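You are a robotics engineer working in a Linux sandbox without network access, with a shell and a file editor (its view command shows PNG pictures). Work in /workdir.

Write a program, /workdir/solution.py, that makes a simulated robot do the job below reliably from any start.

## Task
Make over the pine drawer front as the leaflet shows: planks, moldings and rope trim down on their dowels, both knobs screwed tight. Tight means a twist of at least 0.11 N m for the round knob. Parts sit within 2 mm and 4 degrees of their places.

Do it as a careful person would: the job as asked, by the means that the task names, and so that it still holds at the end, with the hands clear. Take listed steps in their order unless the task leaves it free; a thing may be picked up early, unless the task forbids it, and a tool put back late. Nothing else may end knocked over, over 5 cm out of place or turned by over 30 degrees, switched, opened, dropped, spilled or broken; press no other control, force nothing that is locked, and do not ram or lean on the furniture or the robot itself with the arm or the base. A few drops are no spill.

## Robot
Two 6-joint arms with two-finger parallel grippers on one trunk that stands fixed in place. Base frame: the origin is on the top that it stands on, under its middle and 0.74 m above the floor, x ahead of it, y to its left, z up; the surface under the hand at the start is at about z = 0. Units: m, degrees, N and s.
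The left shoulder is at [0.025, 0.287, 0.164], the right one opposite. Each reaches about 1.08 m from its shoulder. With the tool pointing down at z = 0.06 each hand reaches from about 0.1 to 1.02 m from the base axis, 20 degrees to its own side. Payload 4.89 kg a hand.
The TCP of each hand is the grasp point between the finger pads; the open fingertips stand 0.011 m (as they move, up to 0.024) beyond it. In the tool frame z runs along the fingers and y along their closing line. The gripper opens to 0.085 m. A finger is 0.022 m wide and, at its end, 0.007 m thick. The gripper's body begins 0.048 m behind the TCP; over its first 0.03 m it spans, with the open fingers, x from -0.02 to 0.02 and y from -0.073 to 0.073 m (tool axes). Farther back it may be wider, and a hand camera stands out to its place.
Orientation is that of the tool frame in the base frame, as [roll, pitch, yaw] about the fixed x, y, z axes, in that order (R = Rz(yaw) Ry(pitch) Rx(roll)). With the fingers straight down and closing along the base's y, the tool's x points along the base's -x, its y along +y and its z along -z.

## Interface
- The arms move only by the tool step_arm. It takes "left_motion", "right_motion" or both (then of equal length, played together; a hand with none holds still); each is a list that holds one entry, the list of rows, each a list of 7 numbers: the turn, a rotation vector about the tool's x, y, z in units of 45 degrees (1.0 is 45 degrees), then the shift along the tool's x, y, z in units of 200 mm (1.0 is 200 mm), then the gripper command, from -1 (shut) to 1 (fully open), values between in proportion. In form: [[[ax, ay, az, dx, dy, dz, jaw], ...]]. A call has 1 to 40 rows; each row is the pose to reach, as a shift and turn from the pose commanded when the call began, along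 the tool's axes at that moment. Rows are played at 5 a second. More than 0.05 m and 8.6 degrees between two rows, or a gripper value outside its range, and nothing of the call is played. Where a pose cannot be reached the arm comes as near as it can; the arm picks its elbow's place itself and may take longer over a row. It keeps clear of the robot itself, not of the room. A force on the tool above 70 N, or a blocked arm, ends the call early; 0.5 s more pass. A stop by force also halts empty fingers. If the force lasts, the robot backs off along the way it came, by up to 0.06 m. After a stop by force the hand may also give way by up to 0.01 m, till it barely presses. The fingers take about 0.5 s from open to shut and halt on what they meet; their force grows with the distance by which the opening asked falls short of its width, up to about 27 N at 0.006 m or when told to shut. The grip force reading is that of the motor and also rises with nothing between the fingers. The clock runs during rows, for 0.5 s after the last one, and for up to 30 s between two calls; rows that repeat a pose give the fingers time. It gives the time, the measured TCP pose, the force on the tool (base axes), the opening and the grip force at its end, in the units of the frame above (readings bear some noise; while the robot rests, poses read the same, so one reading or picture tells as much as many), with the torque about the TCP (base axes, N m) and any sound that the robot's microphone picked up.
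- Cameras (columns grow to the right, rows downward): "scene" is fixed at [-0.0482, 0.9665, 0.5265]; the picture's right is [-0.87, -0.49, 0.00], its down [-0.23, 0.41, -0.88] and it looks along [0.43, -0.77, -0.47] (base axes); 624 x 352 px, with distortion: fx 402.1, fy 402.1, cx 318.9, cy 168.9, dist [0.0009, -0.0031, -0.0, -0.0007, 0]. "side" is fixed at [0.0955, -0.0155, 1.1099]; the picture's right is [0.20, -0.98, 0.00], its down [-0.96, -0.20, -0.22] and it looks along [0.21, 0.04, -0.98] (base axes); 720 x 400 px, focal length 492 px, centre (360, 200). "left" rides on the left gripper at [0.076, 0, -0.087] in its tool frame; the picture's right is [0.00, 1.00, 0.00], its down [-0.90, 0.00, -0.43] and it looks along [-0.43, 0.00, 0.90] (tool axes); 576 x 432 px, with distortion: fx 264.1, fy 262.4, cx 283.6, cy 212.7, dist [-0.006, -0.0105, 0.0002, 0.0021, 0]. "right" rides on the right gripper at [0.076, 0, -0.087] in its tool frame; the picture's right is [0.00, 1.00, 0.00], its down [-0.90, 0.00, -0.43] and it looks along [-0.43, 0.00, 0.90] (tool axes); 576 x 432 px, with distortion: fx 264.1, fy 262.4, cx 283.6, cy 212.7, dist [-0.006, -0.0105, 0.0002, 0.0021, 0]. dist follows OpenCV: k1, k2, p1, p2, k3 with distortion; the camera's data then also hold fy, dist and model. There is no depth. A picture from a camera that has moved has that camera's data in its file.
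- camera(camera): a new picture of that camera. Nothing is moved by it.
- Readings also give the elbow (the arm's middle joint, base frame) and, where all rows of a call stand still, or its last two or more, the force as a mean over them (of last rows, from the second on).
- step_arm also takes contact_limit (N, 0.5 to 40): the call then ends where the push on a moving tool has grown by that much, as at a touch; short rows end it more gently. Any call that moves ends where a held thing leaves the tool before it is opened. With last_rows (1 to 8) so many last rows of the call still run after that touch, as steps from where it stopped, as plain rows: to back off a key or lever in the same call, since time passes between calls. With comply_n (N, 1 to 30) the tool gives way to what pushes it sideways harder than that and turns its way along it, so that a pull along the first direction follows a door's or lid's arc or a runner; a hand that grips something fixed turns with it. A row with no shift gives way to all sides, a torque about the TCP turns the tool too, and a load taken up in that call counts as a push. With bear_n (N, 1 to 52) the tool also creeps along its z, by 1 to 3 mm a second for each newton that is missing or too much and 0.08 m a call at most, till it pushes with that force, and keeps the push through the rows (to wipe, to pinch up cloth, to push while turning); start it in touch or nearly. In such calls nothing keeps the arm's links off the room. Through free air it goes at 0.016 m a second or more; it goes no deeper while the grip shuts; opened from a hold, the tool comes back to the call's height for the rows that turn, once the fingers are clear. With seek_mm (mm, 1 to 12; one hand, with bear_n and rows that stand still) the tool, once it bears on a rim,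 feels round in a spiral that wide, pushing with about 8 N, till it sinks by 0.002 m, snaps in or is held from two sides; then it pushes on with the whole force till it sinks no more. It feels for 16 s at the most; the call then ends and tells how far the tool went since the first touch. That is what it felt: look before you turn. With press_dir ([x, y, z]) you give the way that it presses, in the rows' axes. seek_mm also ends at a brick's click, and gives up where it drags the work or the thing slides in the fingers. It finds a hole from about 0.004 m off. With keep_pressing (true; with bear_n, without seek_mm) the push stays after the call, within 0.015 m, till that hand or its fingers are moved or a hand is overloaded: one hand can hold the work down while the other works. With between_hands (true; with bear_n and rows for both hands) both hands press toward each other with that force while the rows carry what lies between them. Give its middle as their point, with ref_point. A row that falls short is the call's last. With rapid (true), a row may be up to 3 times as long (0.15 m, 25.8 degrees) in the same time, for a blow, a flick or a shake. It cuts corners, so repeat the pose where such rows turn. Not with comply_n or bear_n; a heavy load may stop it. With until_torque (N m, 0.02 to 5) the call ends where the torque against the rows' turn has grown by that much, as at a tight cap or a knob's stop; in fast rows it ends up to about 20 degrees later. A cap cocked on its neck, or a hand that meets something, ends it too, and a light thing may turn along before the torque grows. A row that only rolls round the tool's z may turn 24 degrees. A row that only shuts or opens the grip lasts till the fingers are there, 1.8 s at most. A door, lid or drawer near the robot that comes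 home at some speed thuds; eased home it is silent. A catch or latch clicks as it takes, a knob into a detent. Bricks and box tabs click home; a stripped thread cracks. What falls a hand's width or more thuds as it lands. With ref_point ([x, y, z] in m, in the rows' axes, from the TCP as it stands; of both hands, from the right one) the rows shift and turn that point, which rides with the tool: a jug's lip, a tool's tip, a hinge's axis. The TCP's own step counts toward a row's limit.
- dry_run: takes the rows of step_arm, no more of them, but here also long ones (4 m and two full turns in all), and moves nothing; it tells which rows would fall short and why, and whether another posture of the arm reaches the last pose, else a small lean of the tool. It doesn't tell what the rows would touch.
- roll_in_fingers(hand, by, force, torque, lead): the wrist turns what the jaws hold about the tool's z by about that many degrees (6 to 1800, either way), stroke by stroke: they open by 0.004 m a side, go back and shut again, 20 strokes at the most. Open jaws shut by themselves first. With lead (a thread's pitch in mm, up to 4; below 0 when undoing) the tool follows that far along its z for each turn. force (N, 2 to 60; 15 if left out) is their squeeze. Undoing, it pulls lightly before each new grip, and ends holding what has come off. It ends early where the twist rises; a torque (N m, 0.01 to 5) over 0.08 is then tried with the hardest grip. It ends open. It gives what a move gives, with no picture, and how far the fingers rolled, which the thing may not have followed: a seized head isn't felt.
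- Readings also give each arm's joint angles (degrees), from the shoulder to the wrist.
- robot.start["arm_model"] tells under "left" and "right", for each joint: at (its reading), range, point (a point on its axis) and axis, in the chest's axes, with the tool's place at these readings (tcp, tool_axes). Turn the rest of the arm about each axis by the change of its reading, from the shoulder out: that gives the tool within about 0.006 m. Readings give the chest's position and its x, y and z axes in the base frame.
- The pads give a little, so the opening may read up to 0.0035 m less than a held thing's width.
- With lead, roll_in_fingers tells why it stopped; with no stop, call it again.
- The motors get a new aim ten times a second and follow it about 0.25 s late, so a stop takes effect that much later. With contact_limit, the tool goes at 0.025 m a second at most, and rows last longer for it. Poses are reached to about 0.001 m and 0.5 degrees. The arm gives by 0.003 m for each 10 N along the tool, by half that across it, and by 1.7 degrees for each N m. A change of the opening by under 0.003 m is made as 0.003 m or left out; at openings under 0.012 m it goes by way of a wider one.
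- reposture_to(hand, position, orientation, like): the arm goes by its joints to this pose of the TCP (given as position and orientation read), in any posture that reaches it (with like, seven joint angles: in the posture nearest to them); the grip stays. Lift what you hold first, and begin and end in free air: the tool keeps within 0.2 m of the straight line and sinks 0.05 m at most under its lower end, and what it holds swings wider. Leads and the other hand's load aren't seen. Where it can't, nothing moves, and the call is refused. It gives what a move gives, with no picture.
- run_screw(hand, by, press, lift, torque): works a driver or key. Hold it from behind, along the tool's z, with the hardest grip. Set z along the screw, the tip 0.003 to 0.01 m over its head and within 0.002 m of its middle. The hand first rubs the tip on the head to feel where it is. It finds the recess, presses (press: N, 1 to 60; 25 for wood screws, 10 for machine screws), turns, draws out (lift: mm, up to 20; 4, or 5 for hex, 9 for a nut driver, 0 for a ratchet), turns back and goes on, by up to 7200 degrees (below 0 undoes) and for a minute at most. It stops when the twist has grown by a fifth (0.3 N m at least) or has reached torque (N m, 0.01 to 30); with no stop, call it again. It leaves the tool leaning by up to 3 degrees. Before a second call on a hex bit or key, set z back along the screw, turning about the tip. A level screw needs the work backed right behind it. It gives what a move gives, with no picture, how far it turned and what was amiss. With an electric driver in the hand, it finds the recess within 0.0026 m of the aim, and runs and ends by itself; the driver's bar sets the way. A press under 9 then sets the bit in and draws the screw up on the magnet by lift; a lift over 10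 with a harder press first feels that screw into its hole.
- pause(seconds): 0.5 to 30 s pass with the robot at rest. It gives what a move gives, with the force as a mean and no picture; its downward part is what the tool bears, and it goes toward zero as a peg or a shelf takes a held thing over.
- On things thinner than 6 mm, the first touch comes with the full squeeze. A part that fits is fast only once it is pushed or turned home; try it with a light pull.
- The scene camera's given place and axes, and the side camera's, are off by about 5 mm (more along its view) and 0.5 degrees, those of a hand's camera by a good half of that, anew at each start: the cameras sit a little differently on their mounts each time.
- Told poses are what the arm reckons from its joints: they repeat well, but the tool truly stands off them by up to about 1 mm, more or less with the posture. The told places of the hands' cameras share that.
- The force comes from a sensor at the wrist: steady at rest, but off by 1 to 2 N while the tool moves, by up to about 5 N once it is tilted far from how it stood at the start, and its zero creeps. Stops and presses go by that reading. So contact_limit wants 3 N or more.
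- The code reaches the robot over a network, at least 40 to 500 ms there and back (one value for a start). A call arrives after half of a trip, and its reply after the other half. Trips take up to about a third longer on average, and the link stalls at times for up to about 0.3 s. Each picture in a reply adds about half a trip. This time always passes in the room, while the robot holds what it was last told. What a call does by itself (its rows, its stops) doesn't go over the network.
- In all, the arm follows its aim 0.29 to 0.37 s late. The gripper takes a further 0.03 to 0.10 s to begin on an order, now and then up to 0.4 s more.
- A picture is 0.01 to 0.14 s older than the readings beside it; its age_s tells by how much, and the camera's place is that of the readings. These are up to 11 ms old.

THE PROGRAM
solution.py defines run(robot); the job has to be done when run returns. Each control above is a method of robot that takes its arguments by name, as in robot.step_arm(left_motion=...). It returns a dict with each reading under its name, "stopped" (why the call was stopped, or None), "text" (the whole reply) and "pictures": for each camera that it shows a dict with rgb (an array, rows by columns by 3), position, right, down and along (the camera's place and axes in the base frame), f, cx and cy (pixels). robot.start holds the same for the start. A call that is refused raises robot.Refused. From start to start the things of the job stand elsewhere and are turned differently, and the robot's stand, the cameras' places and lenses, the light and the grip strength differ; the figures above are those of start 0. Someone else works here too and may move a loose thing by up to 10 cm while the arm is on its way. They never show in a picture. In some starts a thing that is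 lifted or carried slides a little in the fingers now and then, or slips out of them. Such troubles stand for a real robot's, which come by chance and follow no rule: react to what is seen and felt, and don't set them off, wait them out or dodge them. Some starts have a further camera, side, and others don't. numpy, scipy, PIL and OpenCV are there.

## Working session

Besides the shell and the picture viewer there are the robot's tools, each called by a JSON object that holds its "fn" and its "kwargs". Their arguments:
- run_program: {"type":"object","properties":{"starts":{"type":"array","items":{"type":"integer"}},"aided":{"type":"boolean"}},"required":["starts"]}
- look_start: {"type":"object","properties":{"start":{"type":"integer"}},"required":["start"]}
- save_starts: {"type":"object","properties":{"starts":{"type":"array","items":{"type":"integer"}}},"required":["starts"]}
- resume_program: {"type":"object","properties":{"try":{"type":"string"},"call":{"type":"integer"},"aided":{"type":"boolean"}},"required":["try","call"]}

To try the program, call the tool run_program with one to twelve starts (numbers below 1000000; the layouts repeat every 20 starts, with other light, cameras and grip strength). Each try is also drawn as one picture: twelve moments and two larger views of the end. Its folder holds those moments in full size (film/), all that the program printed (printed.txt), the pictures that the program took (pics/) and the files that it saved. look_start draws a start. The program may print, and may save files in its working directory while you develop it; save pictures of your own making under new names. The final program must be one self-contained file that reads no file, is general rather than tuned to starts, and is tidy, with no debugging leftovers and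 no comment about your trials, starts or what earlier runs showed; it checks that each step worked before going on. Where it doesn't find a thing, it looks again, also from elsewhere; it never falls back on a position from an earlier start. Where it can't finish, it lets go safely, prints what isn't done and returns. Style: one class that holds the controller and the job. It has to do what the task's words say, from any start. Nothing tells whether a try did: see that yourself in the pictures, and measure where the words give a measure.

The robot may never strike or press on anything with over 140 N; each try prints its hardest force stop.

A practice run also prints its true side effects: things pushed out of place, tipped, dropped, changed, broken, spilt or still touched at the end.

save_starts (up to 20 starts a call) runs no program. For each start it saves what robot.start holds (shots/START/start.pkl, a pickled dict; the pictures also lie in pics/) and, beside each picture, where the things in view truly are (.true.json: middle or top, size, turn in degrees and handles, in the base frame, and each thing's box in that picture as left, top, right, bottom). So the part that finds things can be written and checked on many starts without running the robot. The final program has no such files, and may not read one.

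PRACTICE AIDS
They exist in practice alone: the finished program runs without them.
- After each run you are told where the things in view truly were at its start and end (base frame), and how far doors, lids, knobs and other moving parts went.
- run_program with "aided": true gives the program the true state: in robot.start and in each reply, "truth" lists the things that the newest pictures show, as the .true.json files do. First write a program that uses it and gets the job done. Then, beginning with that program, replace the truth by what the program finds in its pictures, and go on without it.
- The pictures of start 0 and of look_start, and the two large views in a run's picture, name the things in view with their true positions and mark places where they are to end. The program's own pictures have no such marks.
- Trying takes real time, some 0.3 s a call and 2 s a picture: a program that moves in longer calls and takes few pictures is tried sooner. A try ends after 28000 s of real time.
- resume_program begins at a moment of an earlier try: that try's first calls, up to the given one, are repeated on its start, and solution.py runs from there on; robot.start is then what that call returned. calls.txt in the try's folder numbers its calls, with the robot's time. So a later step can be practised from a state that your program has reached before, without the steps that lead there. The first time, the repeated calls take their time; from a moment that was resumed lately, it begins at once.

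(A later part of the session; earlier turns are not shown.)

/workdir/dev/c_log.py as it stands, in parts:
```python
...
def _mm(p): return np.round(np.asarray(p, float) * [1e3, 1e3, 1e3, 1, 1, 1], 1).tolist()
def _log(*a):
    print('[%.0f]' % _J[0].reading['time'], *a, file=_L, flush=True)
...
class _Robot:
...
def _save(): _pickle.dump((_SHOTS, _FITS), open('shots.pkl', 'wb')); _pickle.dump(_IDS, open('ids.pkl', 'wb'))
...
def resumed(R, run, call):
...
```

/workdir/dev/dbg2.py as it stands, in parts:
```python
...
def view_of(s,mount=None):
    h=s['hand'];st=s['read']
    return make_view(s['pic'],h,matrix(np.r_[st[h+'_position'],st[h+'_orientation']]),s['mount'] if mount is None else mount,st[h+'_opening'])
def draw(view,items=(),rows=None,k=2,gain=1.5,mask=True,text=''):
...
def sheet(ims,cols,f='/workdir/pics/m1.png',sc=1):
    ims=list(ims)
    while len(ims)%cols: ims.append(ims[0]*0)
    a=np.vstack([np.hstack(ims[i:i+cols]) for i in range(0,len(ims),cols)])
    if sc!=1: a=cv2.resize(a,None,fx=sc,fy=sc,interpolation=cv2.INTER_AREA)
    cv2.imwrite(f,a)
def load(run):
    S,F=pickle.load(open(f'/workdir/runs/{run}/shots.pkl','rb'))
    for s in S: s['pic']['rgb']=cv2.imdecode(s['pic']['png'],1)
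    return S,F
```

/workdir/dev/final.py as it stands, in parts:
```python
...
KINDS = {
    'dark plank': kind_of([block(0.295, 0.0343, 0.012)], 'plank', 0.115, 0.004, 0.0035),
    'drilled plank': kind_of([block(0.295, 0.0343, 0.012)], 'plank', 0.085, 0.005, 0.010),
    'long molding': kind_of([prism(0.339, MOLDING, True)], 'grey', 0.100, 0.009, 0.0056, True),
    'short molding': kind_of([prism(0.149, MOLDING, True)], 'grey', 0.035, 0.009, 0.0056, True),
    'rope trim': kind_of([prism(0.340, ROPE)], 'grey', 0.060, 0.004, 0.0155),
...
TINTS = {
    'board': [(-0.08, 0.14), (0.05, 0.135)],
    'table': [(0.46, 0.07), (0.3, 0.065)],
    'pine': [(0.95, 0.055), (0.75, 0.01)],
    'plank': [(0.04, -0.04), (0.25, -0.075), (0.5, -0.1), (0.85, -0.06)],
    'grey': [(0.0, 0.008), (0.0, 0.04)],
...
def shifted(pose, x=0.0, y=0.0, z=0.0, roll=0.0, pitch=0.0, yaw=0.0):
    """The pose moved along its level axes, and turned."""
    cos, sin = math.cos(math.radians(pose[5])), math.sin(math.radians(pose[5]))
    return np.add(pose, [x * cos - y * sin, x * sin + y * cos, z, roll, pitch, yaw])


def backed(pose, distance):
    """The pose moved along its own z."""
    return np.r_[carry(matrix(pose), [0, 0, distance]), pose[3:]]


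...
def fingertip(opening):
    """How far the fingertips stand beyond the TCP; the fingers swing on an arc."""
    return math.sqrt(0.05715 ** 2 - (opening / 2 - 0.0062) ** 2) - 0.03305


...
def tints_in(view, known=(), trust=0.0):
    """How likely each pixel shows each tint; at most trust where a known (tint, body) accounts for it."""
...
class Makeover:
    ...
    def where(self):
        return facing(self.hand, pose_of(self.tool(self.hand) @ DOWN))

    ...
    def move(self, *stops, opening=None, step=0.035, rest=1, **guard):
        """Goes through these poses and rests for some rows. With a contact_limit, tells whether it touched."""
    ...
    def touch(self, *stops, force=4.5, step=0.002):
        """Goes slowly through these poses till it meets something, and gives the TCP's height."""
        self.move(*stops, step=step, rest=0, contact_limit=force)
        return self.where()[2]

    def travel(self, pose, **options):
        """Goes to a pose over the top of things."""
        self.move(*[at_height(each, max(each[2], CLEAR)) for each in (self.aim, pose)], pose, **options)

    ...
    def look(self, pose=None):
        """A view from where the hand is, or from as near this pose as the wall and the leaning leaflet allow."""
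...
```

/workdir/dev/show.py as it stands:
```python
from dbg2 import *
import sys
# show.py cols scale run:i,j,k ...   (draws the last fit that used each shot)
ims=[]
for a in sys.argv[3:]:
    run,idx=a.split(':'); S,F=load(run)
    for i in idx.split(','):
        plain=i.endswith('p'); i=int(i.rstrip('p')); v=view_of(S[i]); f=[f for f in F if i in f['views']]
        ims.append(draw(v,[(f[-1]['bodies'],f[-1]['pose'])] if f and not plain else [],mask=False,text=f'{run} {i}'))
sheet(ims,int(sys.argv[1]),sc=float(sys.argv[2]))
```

{"fn": "run_program", "kwargs": {"starts": [1,2,4,0], "aided": true}}

```text
start 1: the program ran to its end; ended at 1526 s after 658 calls; force stops 0; side effects: none; picture: runs/017_start1/film.png
truly, at the start (base frame, m): pine drawer front middle [0.297, 0.081, 0.028], turned -93.0 degrees; long molding middle [0.427, 0.074, 0.018], turned -93.0 degrees; long molding middle [0.481, 0.071, 0.018], turned 87.0 degrees; short molding middle [0.28, -0.138, 0.018], turned 177.0 degrees; short molding middle [0.277, -0.194, 0.018], turned -3.0 degrees; drilled plank middle [0.365, 0.373, 0.015], turned -3.0 degrees; dark plank middle [0.361, 0.306, 0.015], turned -3.0 degrees; dark plank middle [0.368, 0.44, 0.015], turned -3.0 degrees; rope trim middle [0.344, -0.267, 0.017], turned -3.0 degrees; round knob middle [0.415, -0.146, 0.026], turned -93.0 degrees; round knob middle [0.412, -0.208, 0.026], turned -93.0 degrees; drawer front leaflet middle [0.673, 0.071, 0.133], turned -90.0 degrees; drawer front work board middle [0.361, 0.077, 0.005], turned -93.0 degrees
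truly, at the end (base frame, m): pine drawer front middle [0.294, 0.079, 0.028], turned -93.0 degrees; long molding middle [0.366, 0.074, 0.036], turned 87.0 degrees; long molding middle [0.239, 0.082, 0.036], turned -93.0 degrees; short molding middle [0.294, -0.081, 0.036], turned -3.0 degrees; short molding middle [0.311, 0.237, 0.036], turned 177.0 degrees; drilled plank middle [0.302, 0.078, 0.033], turned -93.0 degrees; dark plank middle [0.268, 0.08, 0.033], turned 87.0 degrees; dark plank middle [0.338, 0.076, 0.033], turned -93.0 degrees; rope trim middle [0.219, 0.083, 0.035], turned 87.0 degrees; round knob middle [0.307, 0.163, 0.056], turned 6.0 degrees; round knob middle [0.298, -0.007, 0.056], turned -71.0 degrees
dark plank: stopped in row 4 (left hand): the held thing left the tool; the commanded pose is now the measured one
dark plank: stopped in row 5 (left hand): the held thing left the tool; the commanded pose is now the measured one
dark plank: stopped in row 4 (left hand): the held thing left the tool; the commanded pose is now the measured one
dark plank: the dark plank lay askew and is laid flat first
The drawer front is made over.

start 2: the program ran to its end; ended at 2234 s after 1035 calls; force stops 0; side effects: none; picture: runs/017_start2/film.png
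truly, at the start (base frame, m): pine drawer front middle [0.307, 0.055, 0.028], turned 87.0 degrees; long molding middle [0.454, 0.1, 0.018], turned -86.0 degrees; long molding middle [0.506, 0.076, 0.018], turned 90.0 degrees; short molding middle [0.317, -0.144, 0.018], turned -180.0 degrees; short molding middle [0.317, -0.199, 0.018], turned 0.0 degrees; drilled plank middle [0.375, 0.371, 0.015], turned 0.0 degrees; dark plank middle [0.375, 0.304, 0.015], turned 0.0 degrees; dark plank middle [0.375, 0.438, 0.015], turned 0.0 degrees; rope trim middle [0.387, -0.269, 0.017], turned 0.0 degrees; round knob middle [0.452, -0.144, 0.026], turned -90.0 degrees; round knob middle [0.452, -0.206, 0.026], turned -90.0 degrees; drawer front leaflet middle [0.682, 0.076, 0.133], turned -90.0 degrees; drawer front work board middle [0.387, 0.076, 0.005], turned -90.0 degrees
truly, at the end (base frame, m): pine drawer front middle [0.301, 0.051, 0.028], turned 86.0 degrees; long molding middle [0.229, 0.056, 0.036], turned -94.0 degrees; long molding middle [0.356, 0.046, 0.036], turned 86.0 degrees; short molding middle [0.305, 0.21, 0.036], turned 176.0 degrees; short molding middle [0.281, -0.107, 0.036], turned -4.0 degrees; drilled plank middle [0.293, 0.051, 0.033], turned -94.0 degrees; dark plank middle [0.258, 0.054, 0.033], turned -94.0 degrees; dark plank middle [0.328, 0.049, 0.033], turned -94.0 degrees; rope trim middle [0.376, 0.045, 0.035], turned 86.0 degrees; round knob middle [0.286, -0.033, 0.056], turned -103.0 degrees; round knob middle [0.452, -0.206, 0.026], turned -90.0 degrees
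dark plank: stopped in row 8 (left hand): the held thing left the tool; the commanded pose is now the measured one
dark plank: the dark plank lay askew and is laid flat first
dark plank: the dark plank has moved
short molding: the fingers had no room beside the short molding
short molding: the fingers had no room beside the short molding
knob: the drawer front is not where it was
knob: the drawer front is not where it was
knob: the drawer front is not where it was
knob: the drawer front is not where it was
knob: the drawer front is not where it was
knob: the drawer front is not where it was
knob: the drawer front is not where it was
knob: the drawer front is not where it was
knob: the drawer front is not where it was
knob: the drawer front is not where it was
knob: the drawer front is not where it was
knob: the drawer front is not where it was
Not done: knob, knob

start 4: the program ran to its end; ended at 1192 s after 509 calls; force stops 0; side effects: none; picture: runs/017_start4/film.png
truly, at the start (base frame, m): pine drawer front middle [0.325, 0.022, 0.028], turned -91.0 degrees; long molding middle [0.456, 0.021, 0.018], turned -91.0 degrees; long molding middle [0.509, 0.02, 0.018], turned 89.0 degrees; short molding middle [0.318, -0.198, 0.018], turned 179.0 degrees; short molding middle [0.317, -0.253, 0.018], turned -1.0 degrees; drilled plank middle [0.382, 0.317, 0.015], turned -1.0 degrees; dark plank middle [0.381, 0.25, 0.015], turned -1.0 degrees; dark plank middle [0.382, 0.384, 0.015], turned -1.0 degrees; rope trim middle [0.386, -0.324, 0.017], turned -1.0 degrees; round knob middle [0.453, -0.199, 0.026], turned -91.0 degrees; round knob middle [0.452, -0.261, 0.026], turned -91.0 degrees; drawer front leaflet middle [0.684, 0.039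, 0.133], turned -90.0 degrees; drawer front work board middle [0.39, 0.021, 0.005], turned -91.0 degrees
truly, at the end (base frame, m): pine drawer front middle [0.322, 0.021, 0.028], turned -91.0 degrees; long molding middle [0.266, 0.021, 0.036], turned -91.0 degrees; long molding middle [0.395, 0.019, 0.036], turned 89.0 degrees; short molding middle [0.328, -0.138, 0.036], turned -1.0 degrees; short molding middle [0.333, 0.18, 0.036], turned 179.0 degrees; drilled plank middle [0.331, 0.02, 0.033], turned -91.0 degrees; dark plank middle [0.365, 0.021, 0.033], turned -91.0 degrees; dark plank middle [0.295, 0.022, 0.033], turned -91.0 degrees; rope trim middle [0.247, 0.022, 0.035], turned 89.0 degrees; round knob middle [0.332, 0.106, 0.056], turned -147.0 degrees; round knob middle [0.329, -0.064, 0.056], turned -75.0 degrees
dark plank: stopped in row 4 (left hand): the held thing left the tool; the commanded pose is now the measured one
The drawer front is made over.

start 0: the program ran to its end; ended at 1089 s after 515 calls; force stops 0; side effects: none; picture: runs/017_start0/film.png
truly, at the start (base frame, m): pine drawer front middle [0.298, 0.073, 0.028], turned -89.0 degrees; long molding middle [0.429, 0.076, 0.018], turned -89.0 degrees; long molding middle [0.483, 0.077, 0.018], turned 91.0 degrees; short molding middle [0.298, -0.147, 0.018], turned -179.0 degrees; short molding middle [0.3, -0.203, 0.018], turned 1.0 degrees; drilled plank middle [0.345, 0.369, 0.015], turned 1.0 degrees; dark plank middle [0.346, 0.302, 0.015], turned 1.0 degrees; dark plank middle [0.356, 0.532, 0.014], turned 13.0 degrees; rope trim middle [0.371, -0.271, 0.017], turned 1.0 degrees; round knob middle [0.433, -0.144, 0.026], turned -89.0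 degrees; round knob middle [0.435, -0.206, 0.026], turned -89.0 degrees; drawer front leaflet middle [0.678, 0.114, 0.133], turned -89.0 degrees; drawer front work board middle [0.363, 0.074, 0.005], turned -89.0 degrees
truly, at the end (base frame, m): pine drawer front middle [0.298, 0.072, 0.028], turned -89.0 degrees; long molding middle [0.429, 0.076, 0.018], turned -89.0 degrees; long molding middle [0.483, 0.077, 0.018], turned 91.0 degrees; short molding middle [0.298, -0.147, 0.018], turned -179.0 degrees; short molding middle [0.3, -0.202, 0.018], turned 1.0 degrees; drilled plank middle [0.345, 0.369, 0.015], turned 1.0 degrees; dark plank middle [0.342, 0.073, 0.033], turned -89.0 degrees; dark plank middle [0.357, 0.576, 0.006], turned -8.0 degrees; rope trim middle [0.371, -0.27, 0.017], turned 1.0 degrees; round knob middle [0.433, -0.144, 0.026], turned -89.0 degrees; round knob middle [0.435, -0.206, 0.026], turned -89.0 degrees
dark plank: the dark plank is not gripped well
dark plank: the dark plank is not gripped well
dark plank: the dark plank is not gripped well
dark plank: the dark plank is not gripped well
dark plank: the dark plank is not gripped well
dark plank: the dark plank is not gripped well
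dark plank: the dark plank is not gripped well
dark plank: the dark plank is not gripped well
dark plank: the dark plank is not gripped well
dark plank: the dark plank is not gripped well
dark plank: the dark plank is not gripped well
dark plank: the dark plank is not gripped well
Not done: dark plank, drilled plank, long molding, long molding, short molding, short molding, rope trim, knob, knob
```

```bash
cd /workdir/runs && grep -h -E "search|identified" 017_start*/log.txt | cut -c1-210 | grep -v "'flat')" | head -60; echo; grep -B3 -A8 "not gripped" 017_start0/log.txt | head -24 | cut -c1-200
```

```text
[178]   search 18609 [357.6, 533.8, 15.8, -84.1, 2.3, 13.4]
[178]   identified [27, 28, 29, 30] ('dark plank', [357.6, 533.8, 15.8, -84.1, 2.3, 13.4], 'ASKEW') truth ('dark plank', [0.356, 0.533, 0.014], 13.0, 9)
[260]   search 18752 [356.8, 534.2, 15.8, 95.9, 2.2, 13.1]
[260]   identified [41, 42, 43, 44] ('dark plank', [356.8, 534.2, 15.8, 84.1, -2.2, -166.9], 'ASKEW') truth ('dark plank', [0.356, 0.533, 0.014], 13.0, 9)
[333]   search 18476 [355.8, 534.2, 15.8, 96.0, 2.2, 12.6]
[333]   identified [53, 54, 55, 56] ('dark plank', [355.8, 534.2, 15.8, 84.0, -2.2, -167.4], 'ASKEW') truth ('dark plank', [0.355, 0.533, 0.014], 13.0, 9)
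[416]   search 18816 [356.9, 534.8, 15.2, 97.8, 1.8, 8.1]
[416]   identified [67, 68, 69, 70] ('dark plank', [356.9, 534.8, 15.2, 82.2, -1.8, -171.9], 'ASKEW') truth ('dark plank', [0.356, 0.534, 0.013], 8.0, 12)
[497]   search 18731 [356.0, 536.2, 15.2, -81.4, 1.6, 7.2]
[497]   identified [79, 80, 81, 82] ('dark plank', [356.0, 536.2, 15.2, -81.4, 1.6, 7.2], 'ASKEW') truth ('dark plank', [0.356, 0.535, 0.013], 7.0, 12)
[582]   search 18620 [356.8, 536.7, 14.7, 98.8, 1.5, 7.1]
[582]   identified [93, 94, 95, 96] ('dark plank', [356.8, 536.7, 14.7, 81.2, -1.5, -172.9], 'ASKEW') truth ('dark plank', [0.356, 0.536, 0.013], 7.0, 12)
[661]   search 18426 [355.8, 537.6, 14.8, -80.2, 1.6, 6.8]
[661]   identified [105, 106, 107, 108] ('dark plank', [355.8, 537.6, 14.8, -80.2, 1.6, 6.8], 'ASKEW') truth ('dark plank', [0.355, 0.537, 0.012], 7.0, 12)
[738]   search 12891 [356.3, 567.3, 8.2, 86.9, -0.5, 172.7]
[738]   identified [119, 120, 121, 122] ('dark plank', [356.3, 567.3, 8.2, 86.9, -0.5, 172.7], 'ASKEW') truth ('dark plank', [0.355, 0.567, 0.006], -7.0, 0)
[819]   search 13653 [356.3, 566.5, 8.1, -94.2, -0.3, 173.0]
[819]   identified [131, 132, 133, 134] ('dark plank', [356.3, 566.5, 8.1, -85.8, 0.3, -7.0], 'ASKEW') truth ('dark plank', [0.355, 0.567, 0.006], -7.0, 0)
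[905]   search 13200 [357.8, 579.4, 8.1, -92.2, -0.4, 173.9]
[905]   identified [145, 146, 147, 148] ('dark plank', [357.8, 579.4, 8.1, -87.8, 0.4, -6.1], 'ASKEW') truth ('dark plank', [0.357, 0.579, 0.006], -6.0, 0)
[978]   search 13627 [358.0, 574.7, 7.7, -92.6, -0.2, 173.9]
[978]   identified [157, 158, 159, 160] ('dark plank', [358.0, 574.7, 7.7, -87.4, 0.2, -6.1], 'ASKEW') truth ('dark plank', [0.357, 0.574, 0.006], -6.0, 0)
[1062]   search 13273 [357.8, 573.4, 8.4, 88.4, -0.3, 173.3]
[1062]   identified [171, 172, 173, 174] ('dark plank', [357.8, 573.4, 8.4, 88.4, -0.3, 173.3], 'ASKEW') truth ('dark plank', [0.356, 0.573, 0.006], -7.0, 0)
[424]   search 26401 [262.7, 83.0, 37.4, 161.7, 0.1, 86.6]
[424]   identified [72, 73, 74, 75] ('dark plank', [262.7, 83.0, 37.4, 18.3, -0.1, -93.4], 'ASKEW') truth ('dark plank', [0.261, 0.082, 0.038], -93.0, 18)
[257]   search 20999 [387.9, 350.2, 28.9, -161.2, -5.9, 154.3]
[257]   identified [43, 44, 45, 46] ('dark plank', [387.9, 350.2, 28.9, -18.8, 5.9, -25.7], 'ASKEW') truth ('dark plank', [0.386, 0.35, 0.027], -27.0, 8)
[1327]   search 3095 [293.4, -30.5, 56.7, -0.1, -0.8, -57.1]
[1327]   identified [169, 170, 171, 172] ('knob', [293.4, -30.5, 56.7, -0.1, -0.8, -57.1], 'ASKEW') truth ('round knob', [0.292, -0.031, 0.056], -94.0, 0)
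[1416]   search 3225 [292.4, -31.0, 56.8, 0.6, 2.4, 70.4]
[1416]   identified [184, 185, 186, 187] ('knob', [292.4, -31.0, 56.8, 0.6, 2.4, 70.4], 'ASKEW') truth ('round knob', [0.292, -0.031, 0.056], -97.0, 0)
[1502]   search 3088 [292.5, -31.0, 56.8, -0.5, -1.2, 18.5]
[1502]   identified [197, 198, 199, 200] ('knob', [292.5, -31.0, 56.8, -0.5, -1.2, 18.5], 'ASKEW') truth ('round knob', [0.292, -0.031, 0.056], -101.0, 0)
[1592]   search 3288 [291.6, -31.0, 57.1, -0.3, 1.8, 51.1]
[1592]   identified [212, 213, 214, 215] ('knob', [291.6, -31.0, 57.1, -0.3, 1.8, 51.1], 'ASKEW') truth ('round knob', [0.291, -0.031, 0.056], -103.0, 0)
[1678]   search 3047 [291.5, -31.2, 56.3, 0.1, -0.7, -3.4]
[1678]   identified [225, 226, 227, 228] ('knob', [291.5, -31.2, 56.3, 0.1, -0.7, -3.4], 'ASKEW') truth ('round knob', [0.29, -0.031, 0.056], -103.0, 0)
[1768]   search 3275 [290.0, -31.6, 56.9, 0.4, 2.4, 17.4]
[1768]   identified [240, 241, 242, 243] ('knob', [290.0, -31.6, 56.9, 0.4, 2.4, 17.4], 'ASKEW') truth ('round knob', [0.29, -0.031, 0.056], -102.0, 0)
[1854]   search 3015 [289.9, -31.6, 56.4, -0.6, -0.7, -33.4]
[1854]   identified [253, 254, 255, 256] ('knob', [289.9, -31.6, 56.4, -0.6, -0.7, -33.4], 'ASKEW') truth ('round knob', [0.289, -0.032, 0.056], -102.0, 0)
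[1943]   search 3111 [289.1, -31.8, 56.7, -0.4, 1.6, -3.8]
[1943]   identified [268, 269, 270, 271] ('knob', [289.1, -31.8, 56.7, -0.4, 1.6, -3.8], 'ASKEW') truth ('round knob', [0.289, -0.032, 0.056], -103.0, 0)
[2028]   search 3003 [288.8, -32.3, 56.8, 0.3, -0.5, -68.8]
[2028]   identified [281, 282, 283, 284] ('knob', [288.8, -32.3, 56.8, 0.3, -0.5, -68.8], 'ASKEW') truth ('round knob', [0.288, -0.032, 0.056], -103.0, 0)
[2116]   search 3141 [287.7, -32.2, 56.8, 0.3, 1.5, 67.4]
[2116]   identified [296, 297, 298, 299] ('knob', [287.7, -32.2, 56.8, 0.3, 1.5, 67.4], 'ASKEW') truth ('round knob', [0.287, -0.032, 0.056], -104.0, 0)
[2200]   search 3099 [287.4, -32.7, 56.7, -0.5, 0.1, 5.9]
[2200]   identified [309, 310, 311, 312] ('knob', [287.4, -32.7, 56.7, -0.5, 0.1, 5.9], 'ASKEW') truth ('round knob', [0.286, -0.033, 0.056], -103.0, 0)

[190] > check_unmoved dark plank call 93
[192]   held [0.2, -6.0, -28.2, -90.0, 0.0, 0.0] 0.0
[192] > let_go call 94
[195]   !! pick the dark plank is not gripped well
[195] > recover call 96
[199] === fill dark plank call 97 shot 31
[199] > survey call 97
[232]   fit [31, 32, 33, 34, 35, 36, 37, 38, 39, 40] chg [-0.3, 0.1, 0.0, 0.0, 0.0, -0.0] doubt [0.0, 0.0, 0.0] share 0.98 ends 1.00 pins 52 bias 0.09
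[232]   stock drilled plank [344.0, 368.0, 9.0, 0.0, 0.0, 1.7] 0.89
[232]   stock dark plank [354.0, 532.0, 9.0, 0.0, 0.0, 11.9] 0.52
[232]   stock long molding [428.0, 74.0, 9.0, 0.0, 0.0, 90.8] 0.87
[232]   stock long molding [482.0, 78.0, 9.0, 0.0, 0.0, 90.8] 0.87
--
[268] > check_unmoved dark plank call 130
[270]   held [0.1, -6.0, -28.8, 90.0, -0.0, 180.0] 0.0
[270] > let_go call 131
[273]   !! pick the dark plank is not gripped well
[273] > recover call 133
[278] === fill dark plank call 134 shot 45
[278] > survey call 134
[305]   fit [45, 46, 47, 48, 49, 50, 51, 52] chg [3.6, 0.0, 0.0, 0.0, 0.0, -0.1] doubt [0.0, 0.0, 0.0] share 1.00 ends 1.00 pins 44 bias 0.02
[305]   stock drilled plank [344.0, 368.0, 9.0, 0.0, 0.0, 1.7] 0.91
[305]   stock dark plank [354.0, 532.0, 9.0, 0.0, 0.0, 11.9] 0.76
[305]   stock long molding [430.0, 76.0, 9.0, 0.0, 0.0, 90.8] 0.87
```

```bash
cd /workdir/runs && grep -m2 -B4 "front is not where" 017_start2/log.txt | cut -c1-200; grep -A8 "drag_clear" 017_start2/log.txt | cut -c1-160 | head -8; grep "identified.*short" 017_start2/log.txt | cut -c1-200; grep -h "fit \[.*, .*, .*, .*\] chg" 017_start4/log.txt | grep -v "\], *[0-9]*, [0-9]*, [0-9]*\]" | cut -c1-150
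```

```text
[1247]   roll 611 the twist at the wrist rose to the torque asked for 7.0 [0.295, -0.0295, 0.0821] 0.0535 []
[1261] > press_home knob call 612
[1269]   touch above end 6.7 stopped [295.8, -29.8, 97.5, -0.1, -0.1, 87.6] off [-0.3, -0.2] [0.0, 0.0, 1.4] 0.0
[1272]   fit [160] chg [0.0, 0.0, 0.0, 0.0, 0.0, 0.0] doubt [3.0, 3.0, 0.0] share 0.00 ends 0.00 pins 0 bias 0.00
[1272]   !! measure_front the drawer front is not where it was
--
[1331]   roll 647 the twist at the wrist rose to the torque asked for 0.0 [0.2926, -0.0309, 0.0852] 0.054 []
[1345] > press_home knob call 648
[1353]   touch above end 7.0 stopped [292.9, -30.4, 97.8, 0.0, 0.0, 86.9] off [-0.1, 0.3] [-0.2, -0.2, 1.7] 0.0
[1356]   fit [173] chg [0.0, 0.0, 0.0, 0.0, 0.0, 0.0] doubt [3.0, 3.0, 0.0] share 0.00 ends 0.00 pins 0 bias 0.00
[1356]   !! measure_front the drawer front is not where it was
[744] > drag_clear short molding  call 417
[753]   !! pick the fingers had no room beside the short molding
[753] > recover call 421
[760] === fill short molding call 423 shot 115
[760] > survey call 423
[786]   fit [115, 116, 117, 118, 119, 120, 121, 122] chg [-0.8, -1.5, 0.0, 0.0, 0.0, 0.4] doubt [0.1, 0.0, 0.0] share 0.99 ends 0.93 pins 16 bias -0.08
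[786]   stock rope trim [388.0, -270.0, 9.0, 0.0, 0.0, 0.0] 0.71
[786]   stock long molding [368.0, -138.0, 9.0, 0.0, 0.0, 178.5] 0.45
[678]   identified [102, 103, 104, 105] ('short molding', [317.1, -199.7, 17.5, 0.0, 0.0, 0.0], 'flat') truth ('short molding', [0.317, -0.199, 0.018], 0.0, 0)
[733]   identified [110, 111, 112, 113] ('short molding', [317.3, -144.1, 17.5, 0.0, 0.0, 179.9], 'flat') truth ('short molding', [0.317, -0.144, 0.018], 180.0, 0)
[811]   identified [123, 124, 125, 126] ('short molding', [317.3, -144.5, 17.5, 0.0, 0.0, 180.0], 'flat') truth ('short molding', [0.317, -0.144, 0.018], 180.0, 0)
[893]   identified [138, 139, 140, 141] ('short molding', [317.2, -144.8, 17.5, 0.0, 0.0, 179.8], 'flat') truth ('short molding', [0.317, -0.145, 0.018], 180.0, 0)
[107]   fit [19, 20, 21, 22] chg [1.2, -0.5, 0.0, 0.0, 0.0, -0.6] doubt [0.0, 0.0, 0.0] share 0.99 ends 0.99 pins 0 bias 0.89
[173]   fit [27, 28, 29, 30] chg [0.7, -0.5, 0.0, 0.0, 0.0, -0.6] doubt [0.0, 0.0, 0.0] share 0.98 ends 0.98 pins 0 bias 0.90
[222]   fit [32, 33, 34, 35, 36, 37, 38, 39, 40, 41] chg [-0.3, 1.2, 0.0, 0.0, 0.0, -0.4] doubt [0.0, 0.0, 0.0] share 1.00 ends 1.00 pins 63 bias -0.0
[249]   fit [42, 43, 44, 45] chg [0.4, -0.3, 0.0, 0.0, 0.0, -0.6] doubt [0.0, 0.0, 0.0] share 0.98 ends 0.98 pins 0 bias 0.96
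[315]   fit [50, 51, 52, 53] chg [-0.1, 0.4, 0.0, 0.0, 0.0, -0.6] doubt [0.0, 0.0, 0.0] share 1.00 ends 1.00 pins 0 bias 0.60
[387]   fit [58, 59, 60, 61] chg [0.5, 0.2, 0.0, 0.0, 0.0, 0.2] doubt [0.1, 0.0, 0.0] share 0.92 ends 0.83 pins 0 bias -0.70
[387]   fit [58, 59, 60, 61] chg [-5.6, 0.1, 0.0, 0.0, 0.0, 0.2] doubt [0.3, 0.0, 0.0] share 0.74 ends 0.29 pins 0 bias -0.77
[449]   fit [66, 67, 68, 69] chg [1.8, -0.1, 0.0, 0.0, 0.0, 0.2] doubt [0.2, 0.1, 0.0] share 0.68 ends 0.30 pins 0 bias -0.30
[449]   fit [66, 67, 68, 69] chg [-0.9, 0.1, 0.0, 0.0, 0.0, 0.2] doubt [0.1, 0.0, 0.0] share 0.93 ends 0.93 pins 0 bias -0.73
[512]   fit [74, 75, 76, 77] chg [1.2, -0.7, 0.0, 0.0, 0.0, -0.6] doubt [0.1, 0.1, 0.0] share 0.91 ends 0.90 pins 0 bias -0.62
[512]   fit [74, 75, 76, 77] chg [0.4, 1.0, 0.0, 0.0, 0.0, -0.3] doubt [0.2, 0.1, 0.0] share 0.66 ends 0.37 pins 0 bias -0.54
[584]   fit [82, 83, 84, 85] chg [-0.5, 0.7, 0.0, 0.0, 0.0, -0.6] doubt [0.2, 0.1, 0.0] share 0.61 ends 0.35 pins 0 bias -0.57
[584]   fit [82, 83, 84, 85] chg [1.8, -0.6, 0.0, 0.0, 0.0, -0.5] doubt [0.1, 0.1, 0.0] share 0.90 ends 0.87 pins 0 bias -0.73
[652]   fit [90, 91, 92, 93] chg [-1.4, 0.7, 0.0, 0.0, 0.0, -0.6] doubt [0.1, 0.0, 0.0] share 0.85 ends 0.80 pins 0 bias 0.07
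[716]   fit [98, 99, 100, 101] chg [-1.1, -0.7, 0.0, 0.0, 0.0, 0.0] doubt [0.1, 0.1, 0.0] share 0.91 ends 0.92 pins 0 bias 0.00
[960]   fit [105, 106, 107, 108] chg [0.4, -1.2, 0.0, 0.0, 0.0, 0.0] doubt [0.1, 0.1, 0.0] share 0.97 ends 0.98 pins 0 bias -0.27
```

```bash
cd /workdir/dev && cat > t23.py <<'EOF'
from dbg2 import *
import sys
run=sys.argv[1]; S,F=load(run); I=pickle.load(open(f'/workdir/runs/{run}/ids.pkl','rb'))
r=next(r for r in I if r['views'][0]==int(sys.argv[2])); k=KINDS[r['got'][0]]
ims=[]
for i in r['views']:
    v=view_of(S[i]); ims.append(draw(v,[(k.bodies,r['got'][1])],mask=False,gain=1.3))
for i in r['views']:
    v=view_of(S[i]); t=tints_in(v,r['args'][2],0.45)[...,list(TINTS).index(k.tint)]
    v.image=np.dstack([t*255]*3); ims.append(draw(v,[(k.bodies,r['got'][1])],mask=False,gain=1))
sheet(ims,4,sc=0.4)
EOF
python3 t23.py 017_start0 27
```

```text
(no output)
```

View /workdir/pics/m1.png

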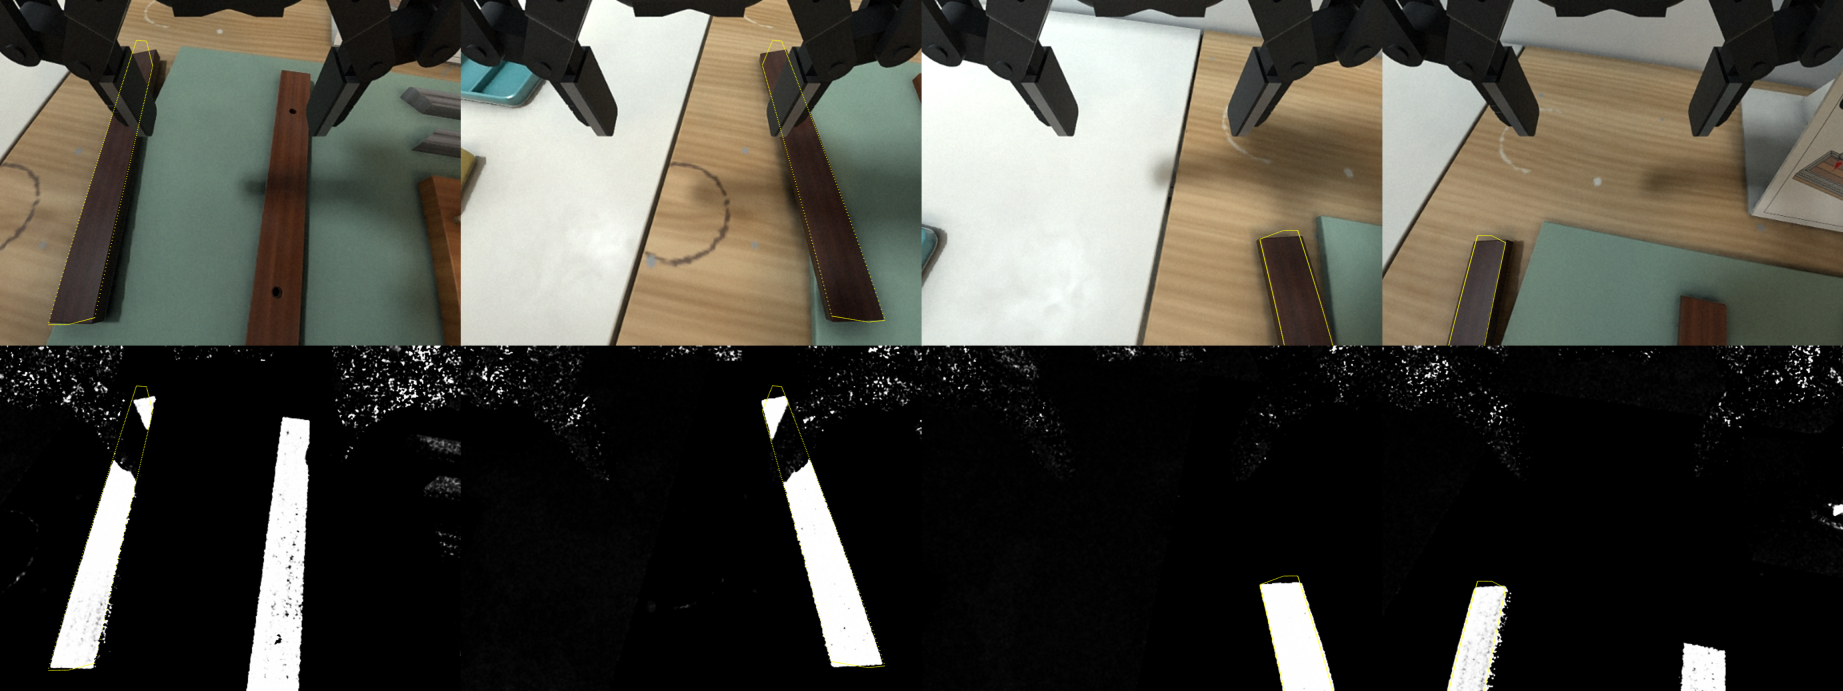

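```bash
cd /workdir/dev && sed -n '415,423p' ../runs/017_start2/calls.txt | cut -c1-260; grep -A3 "pick short" ../runs/017_start2/log.txt | cut -c1-170; python3 show.py 3 0.5 017_start2:160p,114p,142p
```

```text
415 742.9 s step_arm
416 744.1 s step_arm
417 744.2 s camera
418 745.4 s step_arm
419 747.0 s step_arm
420 750.3 s step_arm
421 752.9 s step_arm
422 758.0 s step_arm
423 760.2 s step_arm
[678] > pick short molding  call 375
[683]   touch above end -0.1 free [317.4, -199.5, 41.8, -0.1, 0.1, -0.1] off [0.3, 0.2] [0.1, 0.0, 0.4] 0.0341
[684] > check_unmoved short molding call 378
[684]   fit [106] chg [0.0, 0.6, 0.0, 0.0, 0.0, 0.1] doubt [0.0, 0.1, 0.0] share 0.91 ends 0.76 pins 0 bias 0.09
--
[733] > pick short molding  call 412
[743]   touch above end 19.3 stopped [317.6, -143.7, 61.2, 0.1, 0.0, 179.9] off [0.3, 0.4] [-0.3, -0.2, 1.7] 0.0341
[744] > check_unmoved short molding call 416
[744]   fit [114] chg [0.0, 0.0, 0.0, 0.0, 0.0, 0.1] doubt [0.0, 0.1, 0.0] share 0.96 ends 0.89 pins 0 bias -0.15
--
[811] > pick short molding  call 449
[821]   touch above end 16.3 stopped [317.9, -144.7, 58.2, -0.2, 0.0, 180.1] off [0.6, -0.2] [0.3, -0.4, -0.3] 0.0341
[822] > check_unmoved short molding call 453
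[822]   fit [127] chg [0.0, 0.1, 0.0, 0.0, 0.0, 0.1] doubt [0.0, 0.1, 0.0] share 0.97 ends 0.87 pins 0 bias -0.14
--
[893] > pick short molding  call 490
[903]   touch above end 0.1 free [287.8, -144.6, 42.0, 0.0, 0.2, 179.8] off [0.4, 0.1] [0.5, -0.3, 0.3] 0.0336
[910] > check_unmoved short molding call 498
[910]   fit [142] chg [0.0, 0.1, 0.0, 0.0, 0.0, 0.1] doubt [0.0, 0.1, 0.0] share 0.90 ends 0.96 pins 0 bias -0.62
```

View /workdir/pics/m1.png

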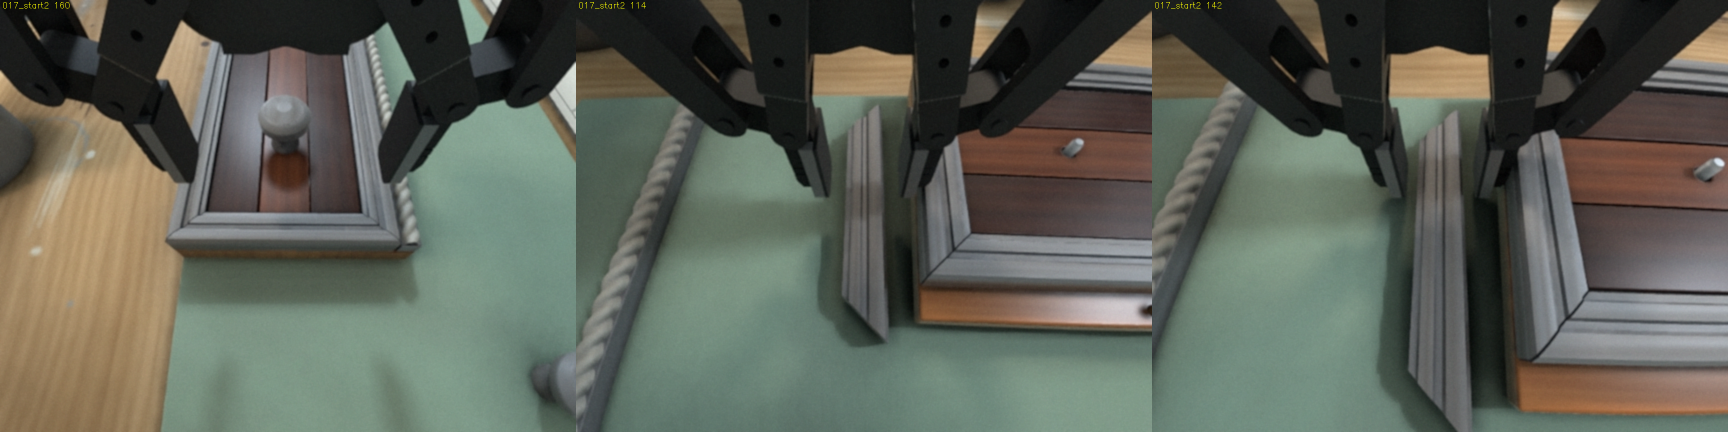

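```bash
cd /workdir/dev && cat > ex8.py <<'EOF'

def run(robot):
    R = _Robot(robot); j = resumed(R, '017_start2', 417)
    def truth(name, near):
        j.look(np.r_[near[0] + 0.03, near[1], 0.14, 0, 0, 0])
        t = min([t for t in _SHOTS[-1]['truth'] if t['name'] == name], key=lambda t: math.dist(t['centre'][:2], near[:2]))
        _log('TRUTH', name, t['centre'], t['yaw'], t['tilt']); return t
    def drag(name, near, top, force, dx, dy, opening=0, yaw=0, roll=0):
        t = truth(name, near)
        p = np.r_[t['centre'][:2], top, roll, 0, yaw]
        p = backed(p, fingertip(opening))
        j.travel(shifted(p, z=0.02), opening=opening); j.move(rest=3)
        j.touch(shifted(p, z=-0.006), force=3)
        j.move(rest=5, bear_n=force, keep_pressing=True); _log('pressed', j.reading['right_wrist_force'], _mm(j.where()))
        j.aim = j.where()
        j.move(j.aim + [dx, dy, 0, 0, 0, 0], step=0.002, bear_n=force, rest=0, keep_pressing=True); _log('dragged', force, dx, dy, opening, yaw, roll, j.reading['right_wrist_force'], _mm(j.where()))
        j.aim = j.where(); j.move(shifted(j.aim, z=0.03))
        return truth(name, near)['centre']
    try:
        j.move(shifted(j.aim, z=0.04))
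        c = [0.317, -0.144]
        c = drag('short molding', c, 0.026, 4, 0, -0.016)
        c = drag('short molding', c, 0.026, 12, 0, -0.016)
        c = drag('short molding', c, 0.026, 6, 0.016, 0)
        c = drag('short molding', c, 0.026, 6, 0, -0.016, opening=0.04, yaw=90)
        c = drag('short molding', c, 0.026, 6, 0, -0.016, opening=0.012)
        c = drag('short molding', c, 0.026, 6, 0, -0.016, roll=20)
    except Exception:
        _log(_tb.format_exc())
    finally: _save()
EOF
cat final.py c_log.py ex8.py > ../solution.py
```

```text
(no output)
```

{"fn": "resume_program", "kwargs": {"try": "017_start2", "call": 417, "aided": true}}

```text
start 2: the program crashed; ended at 744 s after 0 calls; force stops 0; side effects: none; picture: runs/018_start2/film.png
truly, at the start (base frame, m): pine drawer front middle [0.307, 0.055, 0.028], turned 87.0 degrees; long molding middle [0.454, 0.1, 0.018], turned -86.0 degrees; long molding middle [0.506, 0.076, 0.018], turned 90.0 degrees; short molding middle [0.317, -0.144, 0.018], turned -180.0 degrees; short molding middle [0.317, -0.199, 0.018], turned 0.0 degrees; drilled plank middle [0.375, 0.371, 0.015], turned 0.0 degrees; dark plank middle [0.375, 0.304, 0.015], turned 0.0 degrees; dark plank middle [0.375, 0.438, 0.015], turned 0.0 degrees; rope trim middle [0.387, -0.269, 0.017], turned 0.0 degrees; round knob middle [0.452, -0.144, 0.026], turned -90.0 degrees; round knob middle [0.452, -0.206, 0.026], turned -90.0 degrees; drawer front leaflet middle [0.682, 0.076, 0.133], turned -90.0 degrees; drawer front work board middle [0.387, 0.076, 0.005], turned -90.0 degrees
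truly, at the end (base frame, m): pine drawer front middle [0.307, 0.055, 0.028], turned 87.0 degrees; long molding middle [0.235, 0.059, 0.036], turned -93.0 degrees; long molding middle [0.363, 0.053, 0.036], turned 87.0 degrees; short molding middle [0.317, -0.144, 0.018], turned 180.0 degrees; short molding middle [0.292, -0.103, 0.036], turned -3.0 degrees; drilled plank middle [0.3, 0.055, 0.033], turned -93.0 degrees; dark plank middle [0.264, 0.057, 0.033], turned -93.0 degrees; dark plank middle [0.334, 0.054, 0.033], turned -93.0 degrees; rope trim middle [0.387, -0.269, 0.017], turned 0.0 degrees; round knob middle [0.452, -0.144, 0.026], turned -90.0 degrees; round knob middle [0.452, -0.206, 0.026], turned -90.0 degrees; drawer front work board middle [0.387, 0.076, 0.005], turned -90.0 degrees; drawer front leaflet middle [0.682, 0.076, 0.133], turned -90.0 degrees
Traceback (most recent call last):
  File "solution.py", line 1359, in run
    R = _Robot(robot); j = resumed(R, '017_start2', 417)
  File "solution.py", line 1310, in __init__
    self.rng = np.random.default_rng(int(r.start['pictures']['left']['rgb'].sum()))
                                         ~~~~~~~~~~~~~~~~~~~^^^^^^^^
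KeyError: 'left'
```

```bash
cd /workdir/runs && cut -c1-200 018*/log.txt
```

```text
(no output)
```

```bash
cd /workdir/dev && sed -i "s/self.rng = np.random.default_rng(int(r.start\['pictures'\]\['left'\]\['rgb'\].sum()))/self.rng = np.random.default_rng(sum(int(p['rgb'].sum()) for p in r.start.get('pictures', {}).values()))/" c_log.py && cat final.py c_log.py ex8.py > ../solution.py
```

```text
(no output)
```

{"fn": "resume_program", "kwargs": {"try": "017_start2", "call": 417, "aided": true}}

```text
start 2: the program ran to its end; ended at 847 s after 64 calls; force stops 0; side effects: none; picture: runs/019_start2/film.png
truly, at the start (base frame, m): pine drawer front middle [0.307, 0.055, 0.028], turned 87.0 degrees; long molding middle [0.454, 0.1, 0.018], turned -86.0 degrees; long molding middle [0.506, 0.076, 0.018], turned 90.0 degrees; short molding middle [0.317, -0.144, 0.018], turned -180.0 degrees; short molding middle [0.317, -0.199, 0.018], turned 0.0 degrees; drilled plank middle [0.375, 0.371, 0.015], turned 0.0 degrees; dark plank middle [0.375, 0.304, 0.015], turned 0.0 degrees; dark plank middle [0.375, 0.438, 0.015], turned 0.0 degrees; rope trim middle [0.387, -0.269, 0.017], turned 0.0 degrees; round knob middle [0.452, -0.144, 0.026], turned -90.0 degrees; round knob middle [0.452, -0.206, 0.026], turned -90.0 degrees; drawer front leaflet middle [0.682, 0.076, 0.133], turned -90.0 degrees; drawer front work board middle [0.387, 0.076, 0.005], turned -90.0 degrees
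truly, at the end (base frame, m): pine drawer front middle [0.307, 0.055, 0.028], turned 87.0 degrees; long molding middle [0.235, 0.059, 0.036], turned -93.0 degrees; long molding middle [0.363, 0.053, 0.036], turned 87.0 degrees; short molding middle [0.317, -0.145, 0.018], turned -180.0 degrees; short molding middle [0.292, -0.103, 0.036], turned -3.0 degrees; drilled plank middle [0.3, 0.055, 0.033], turned -93.0 degrees; dark plank middle [0.264, 0.057, 0.033], turned -93.0 degrees; dark plank middle [0.334, 0.054, 0.033], turned -93.0 degrees; rope trim middle [0.387, -0.269, 0.017], turned 0.0 degrees; round knob middle [0.452, -0.144, 0.026], turned -90.0 degrees; round knob middle [0.452, -0.206, 0.026], turned -90.0 degrees; drawer front work board middle [0.387, 0.076, 0.005], turned -90.0 degrees; drawer front leaflet middle [0.682, 0.076, 0.133], turned -90.0 degrees
```

```bash
cd /workdir/runs && cut -c1-200 019*/log.txt
```

```text
[753] TRUTH short molding [0.317, -0.144, 0.018] 180.0 0
[760]   touch above end 6.2 stopped [317.1, -143.8, 50.0, 0.2, 0.0, 0.1] off [0.1, 0.2] [0.2, 0.0, 1.1] 0.0
[762] pressed [-0.5, -0.5, 3.5] [317.1, -143.8, 50.0, 0.2, 0.0, 0.1]
[764] dragged 4 0 -0.016 0 0 0 [-0.5, 0.2, 2.0] [316.6, -160.0, 49.3, 0.3, 0.0, 0.1]
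[767] TRUTH short molding [0.317, -0.144, 0.018] 180.0 0
[768] TRUTH short molding [0.317, -0.144, 0.018] 180.0 0
[775]   touch above end 6.0 stopped [317.3, -143.7, 49.8, -0.2, 0.1, -0.3] off [0.3, 0.3] [-0.1, -0.3, 1.9] 0.0
[777] pressed [-3.0, -2.0, 12.7] [317.3, -143.7, 49.7, -0.2, -0.0, -0.3]
[779] dragged 12 0 -0.016 0 0 0 [-3.7, 0.0, 14.1] [317.3, -159.5, 49.7, 0.1, -0.1, -0.2]
[782] TRUTH short molding [0.317, -0.144, 0.018] -180.0 0
[784] TRUTH short molding [0.317, -0.144, 0.018] -180.0 0
[790]   touch above end 6.0 stopped [316.9, -144.1, 49.8, -0.0, 0.0, 0.3] off [-0.1, -0.1] [0.0, 0.2, 1.0] 0.0
[792] pressed [-1.5, -0.6, 6.3] [316.8, -144.1, 49.7, -0.0, 0.0, 0.3]
[794] dragged 6 0.016 0 0 0 0 [-4.7, -1.2, 7.9] [332.3, -144.2, 49.7, -0.0, 0.1, 0.3]
[797] TRUTH short molding [0.317, -0.144, 0.018] -180.0 0
[798] TRUTH short molding [0.317, -0.144, 0.018] -180.0 0
[807]   touch above end 5.9 stopped [317.3, -144.3, 48.3, 0.1, -0.1, 89.8] off [0.3, -0.3] [0.3, -0.1, 0.7] 0.0403
[809] pressed [-1.1, -0.9, 5.9] [317.5, -144.3, 48.2, 0.0, -0.1, 89.8]
[811] dragged 6 0 -0.016 0.04 90 0 [-1.5, 4.9, 9.2] [317.8, -158.5, 48.4, -0.0, -0.6, 89.9]
[816] TRUTH short molding [0.317, -0.145, 0.018] -180.0 0
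[818] TRUTH short molding [0.317, -0.145, 0.018] -180.0 0
[824]   touch above end 6.4 stopped [316.7, -145.6, 50.5, -0.2, 0.1, -0.1] off [-0.3, -0.6] [0.3, 0.7, 0.9] 0.0115
[826] pressed [-1.2, -0.7, 6.6] [316.7, -145.4, 50.3, -0.1, 0.1, -0.1]
[828] dragged 6 0 -0.016 0.012 0 0 [0.4, 3.7, 8.2] [317.0, -160.0, 50.1, 0.2, -0.1, -0.1]
[831] TRUTH short molding [0.317, -0.145, 0.018] -180.0 0
[833] TRUTH short molding [0.317, -0.145, 0.018] -180.0 0
[839]   touch above end 7.5 stopped [317.6, -153.7, 49.8, 19.9, 0.0, 0.1] off [0.6, -0.6] [0.6, -0.1, 1.5] 0.0
[841] pressed [0.1, -0.7, 4.7] [317.3, -153.3, 49.8, 19.9, 0.0, 0.1]
[843] dragged 6 0 -0.016 0 0 20 [0.5, 0.1, 0.7] [317.2, -168.2, 46.8, 19.9, 0.1, 0.1]
[846] TRUTH short molding [0.317, -0.145, 0.018] -180.0 0
```

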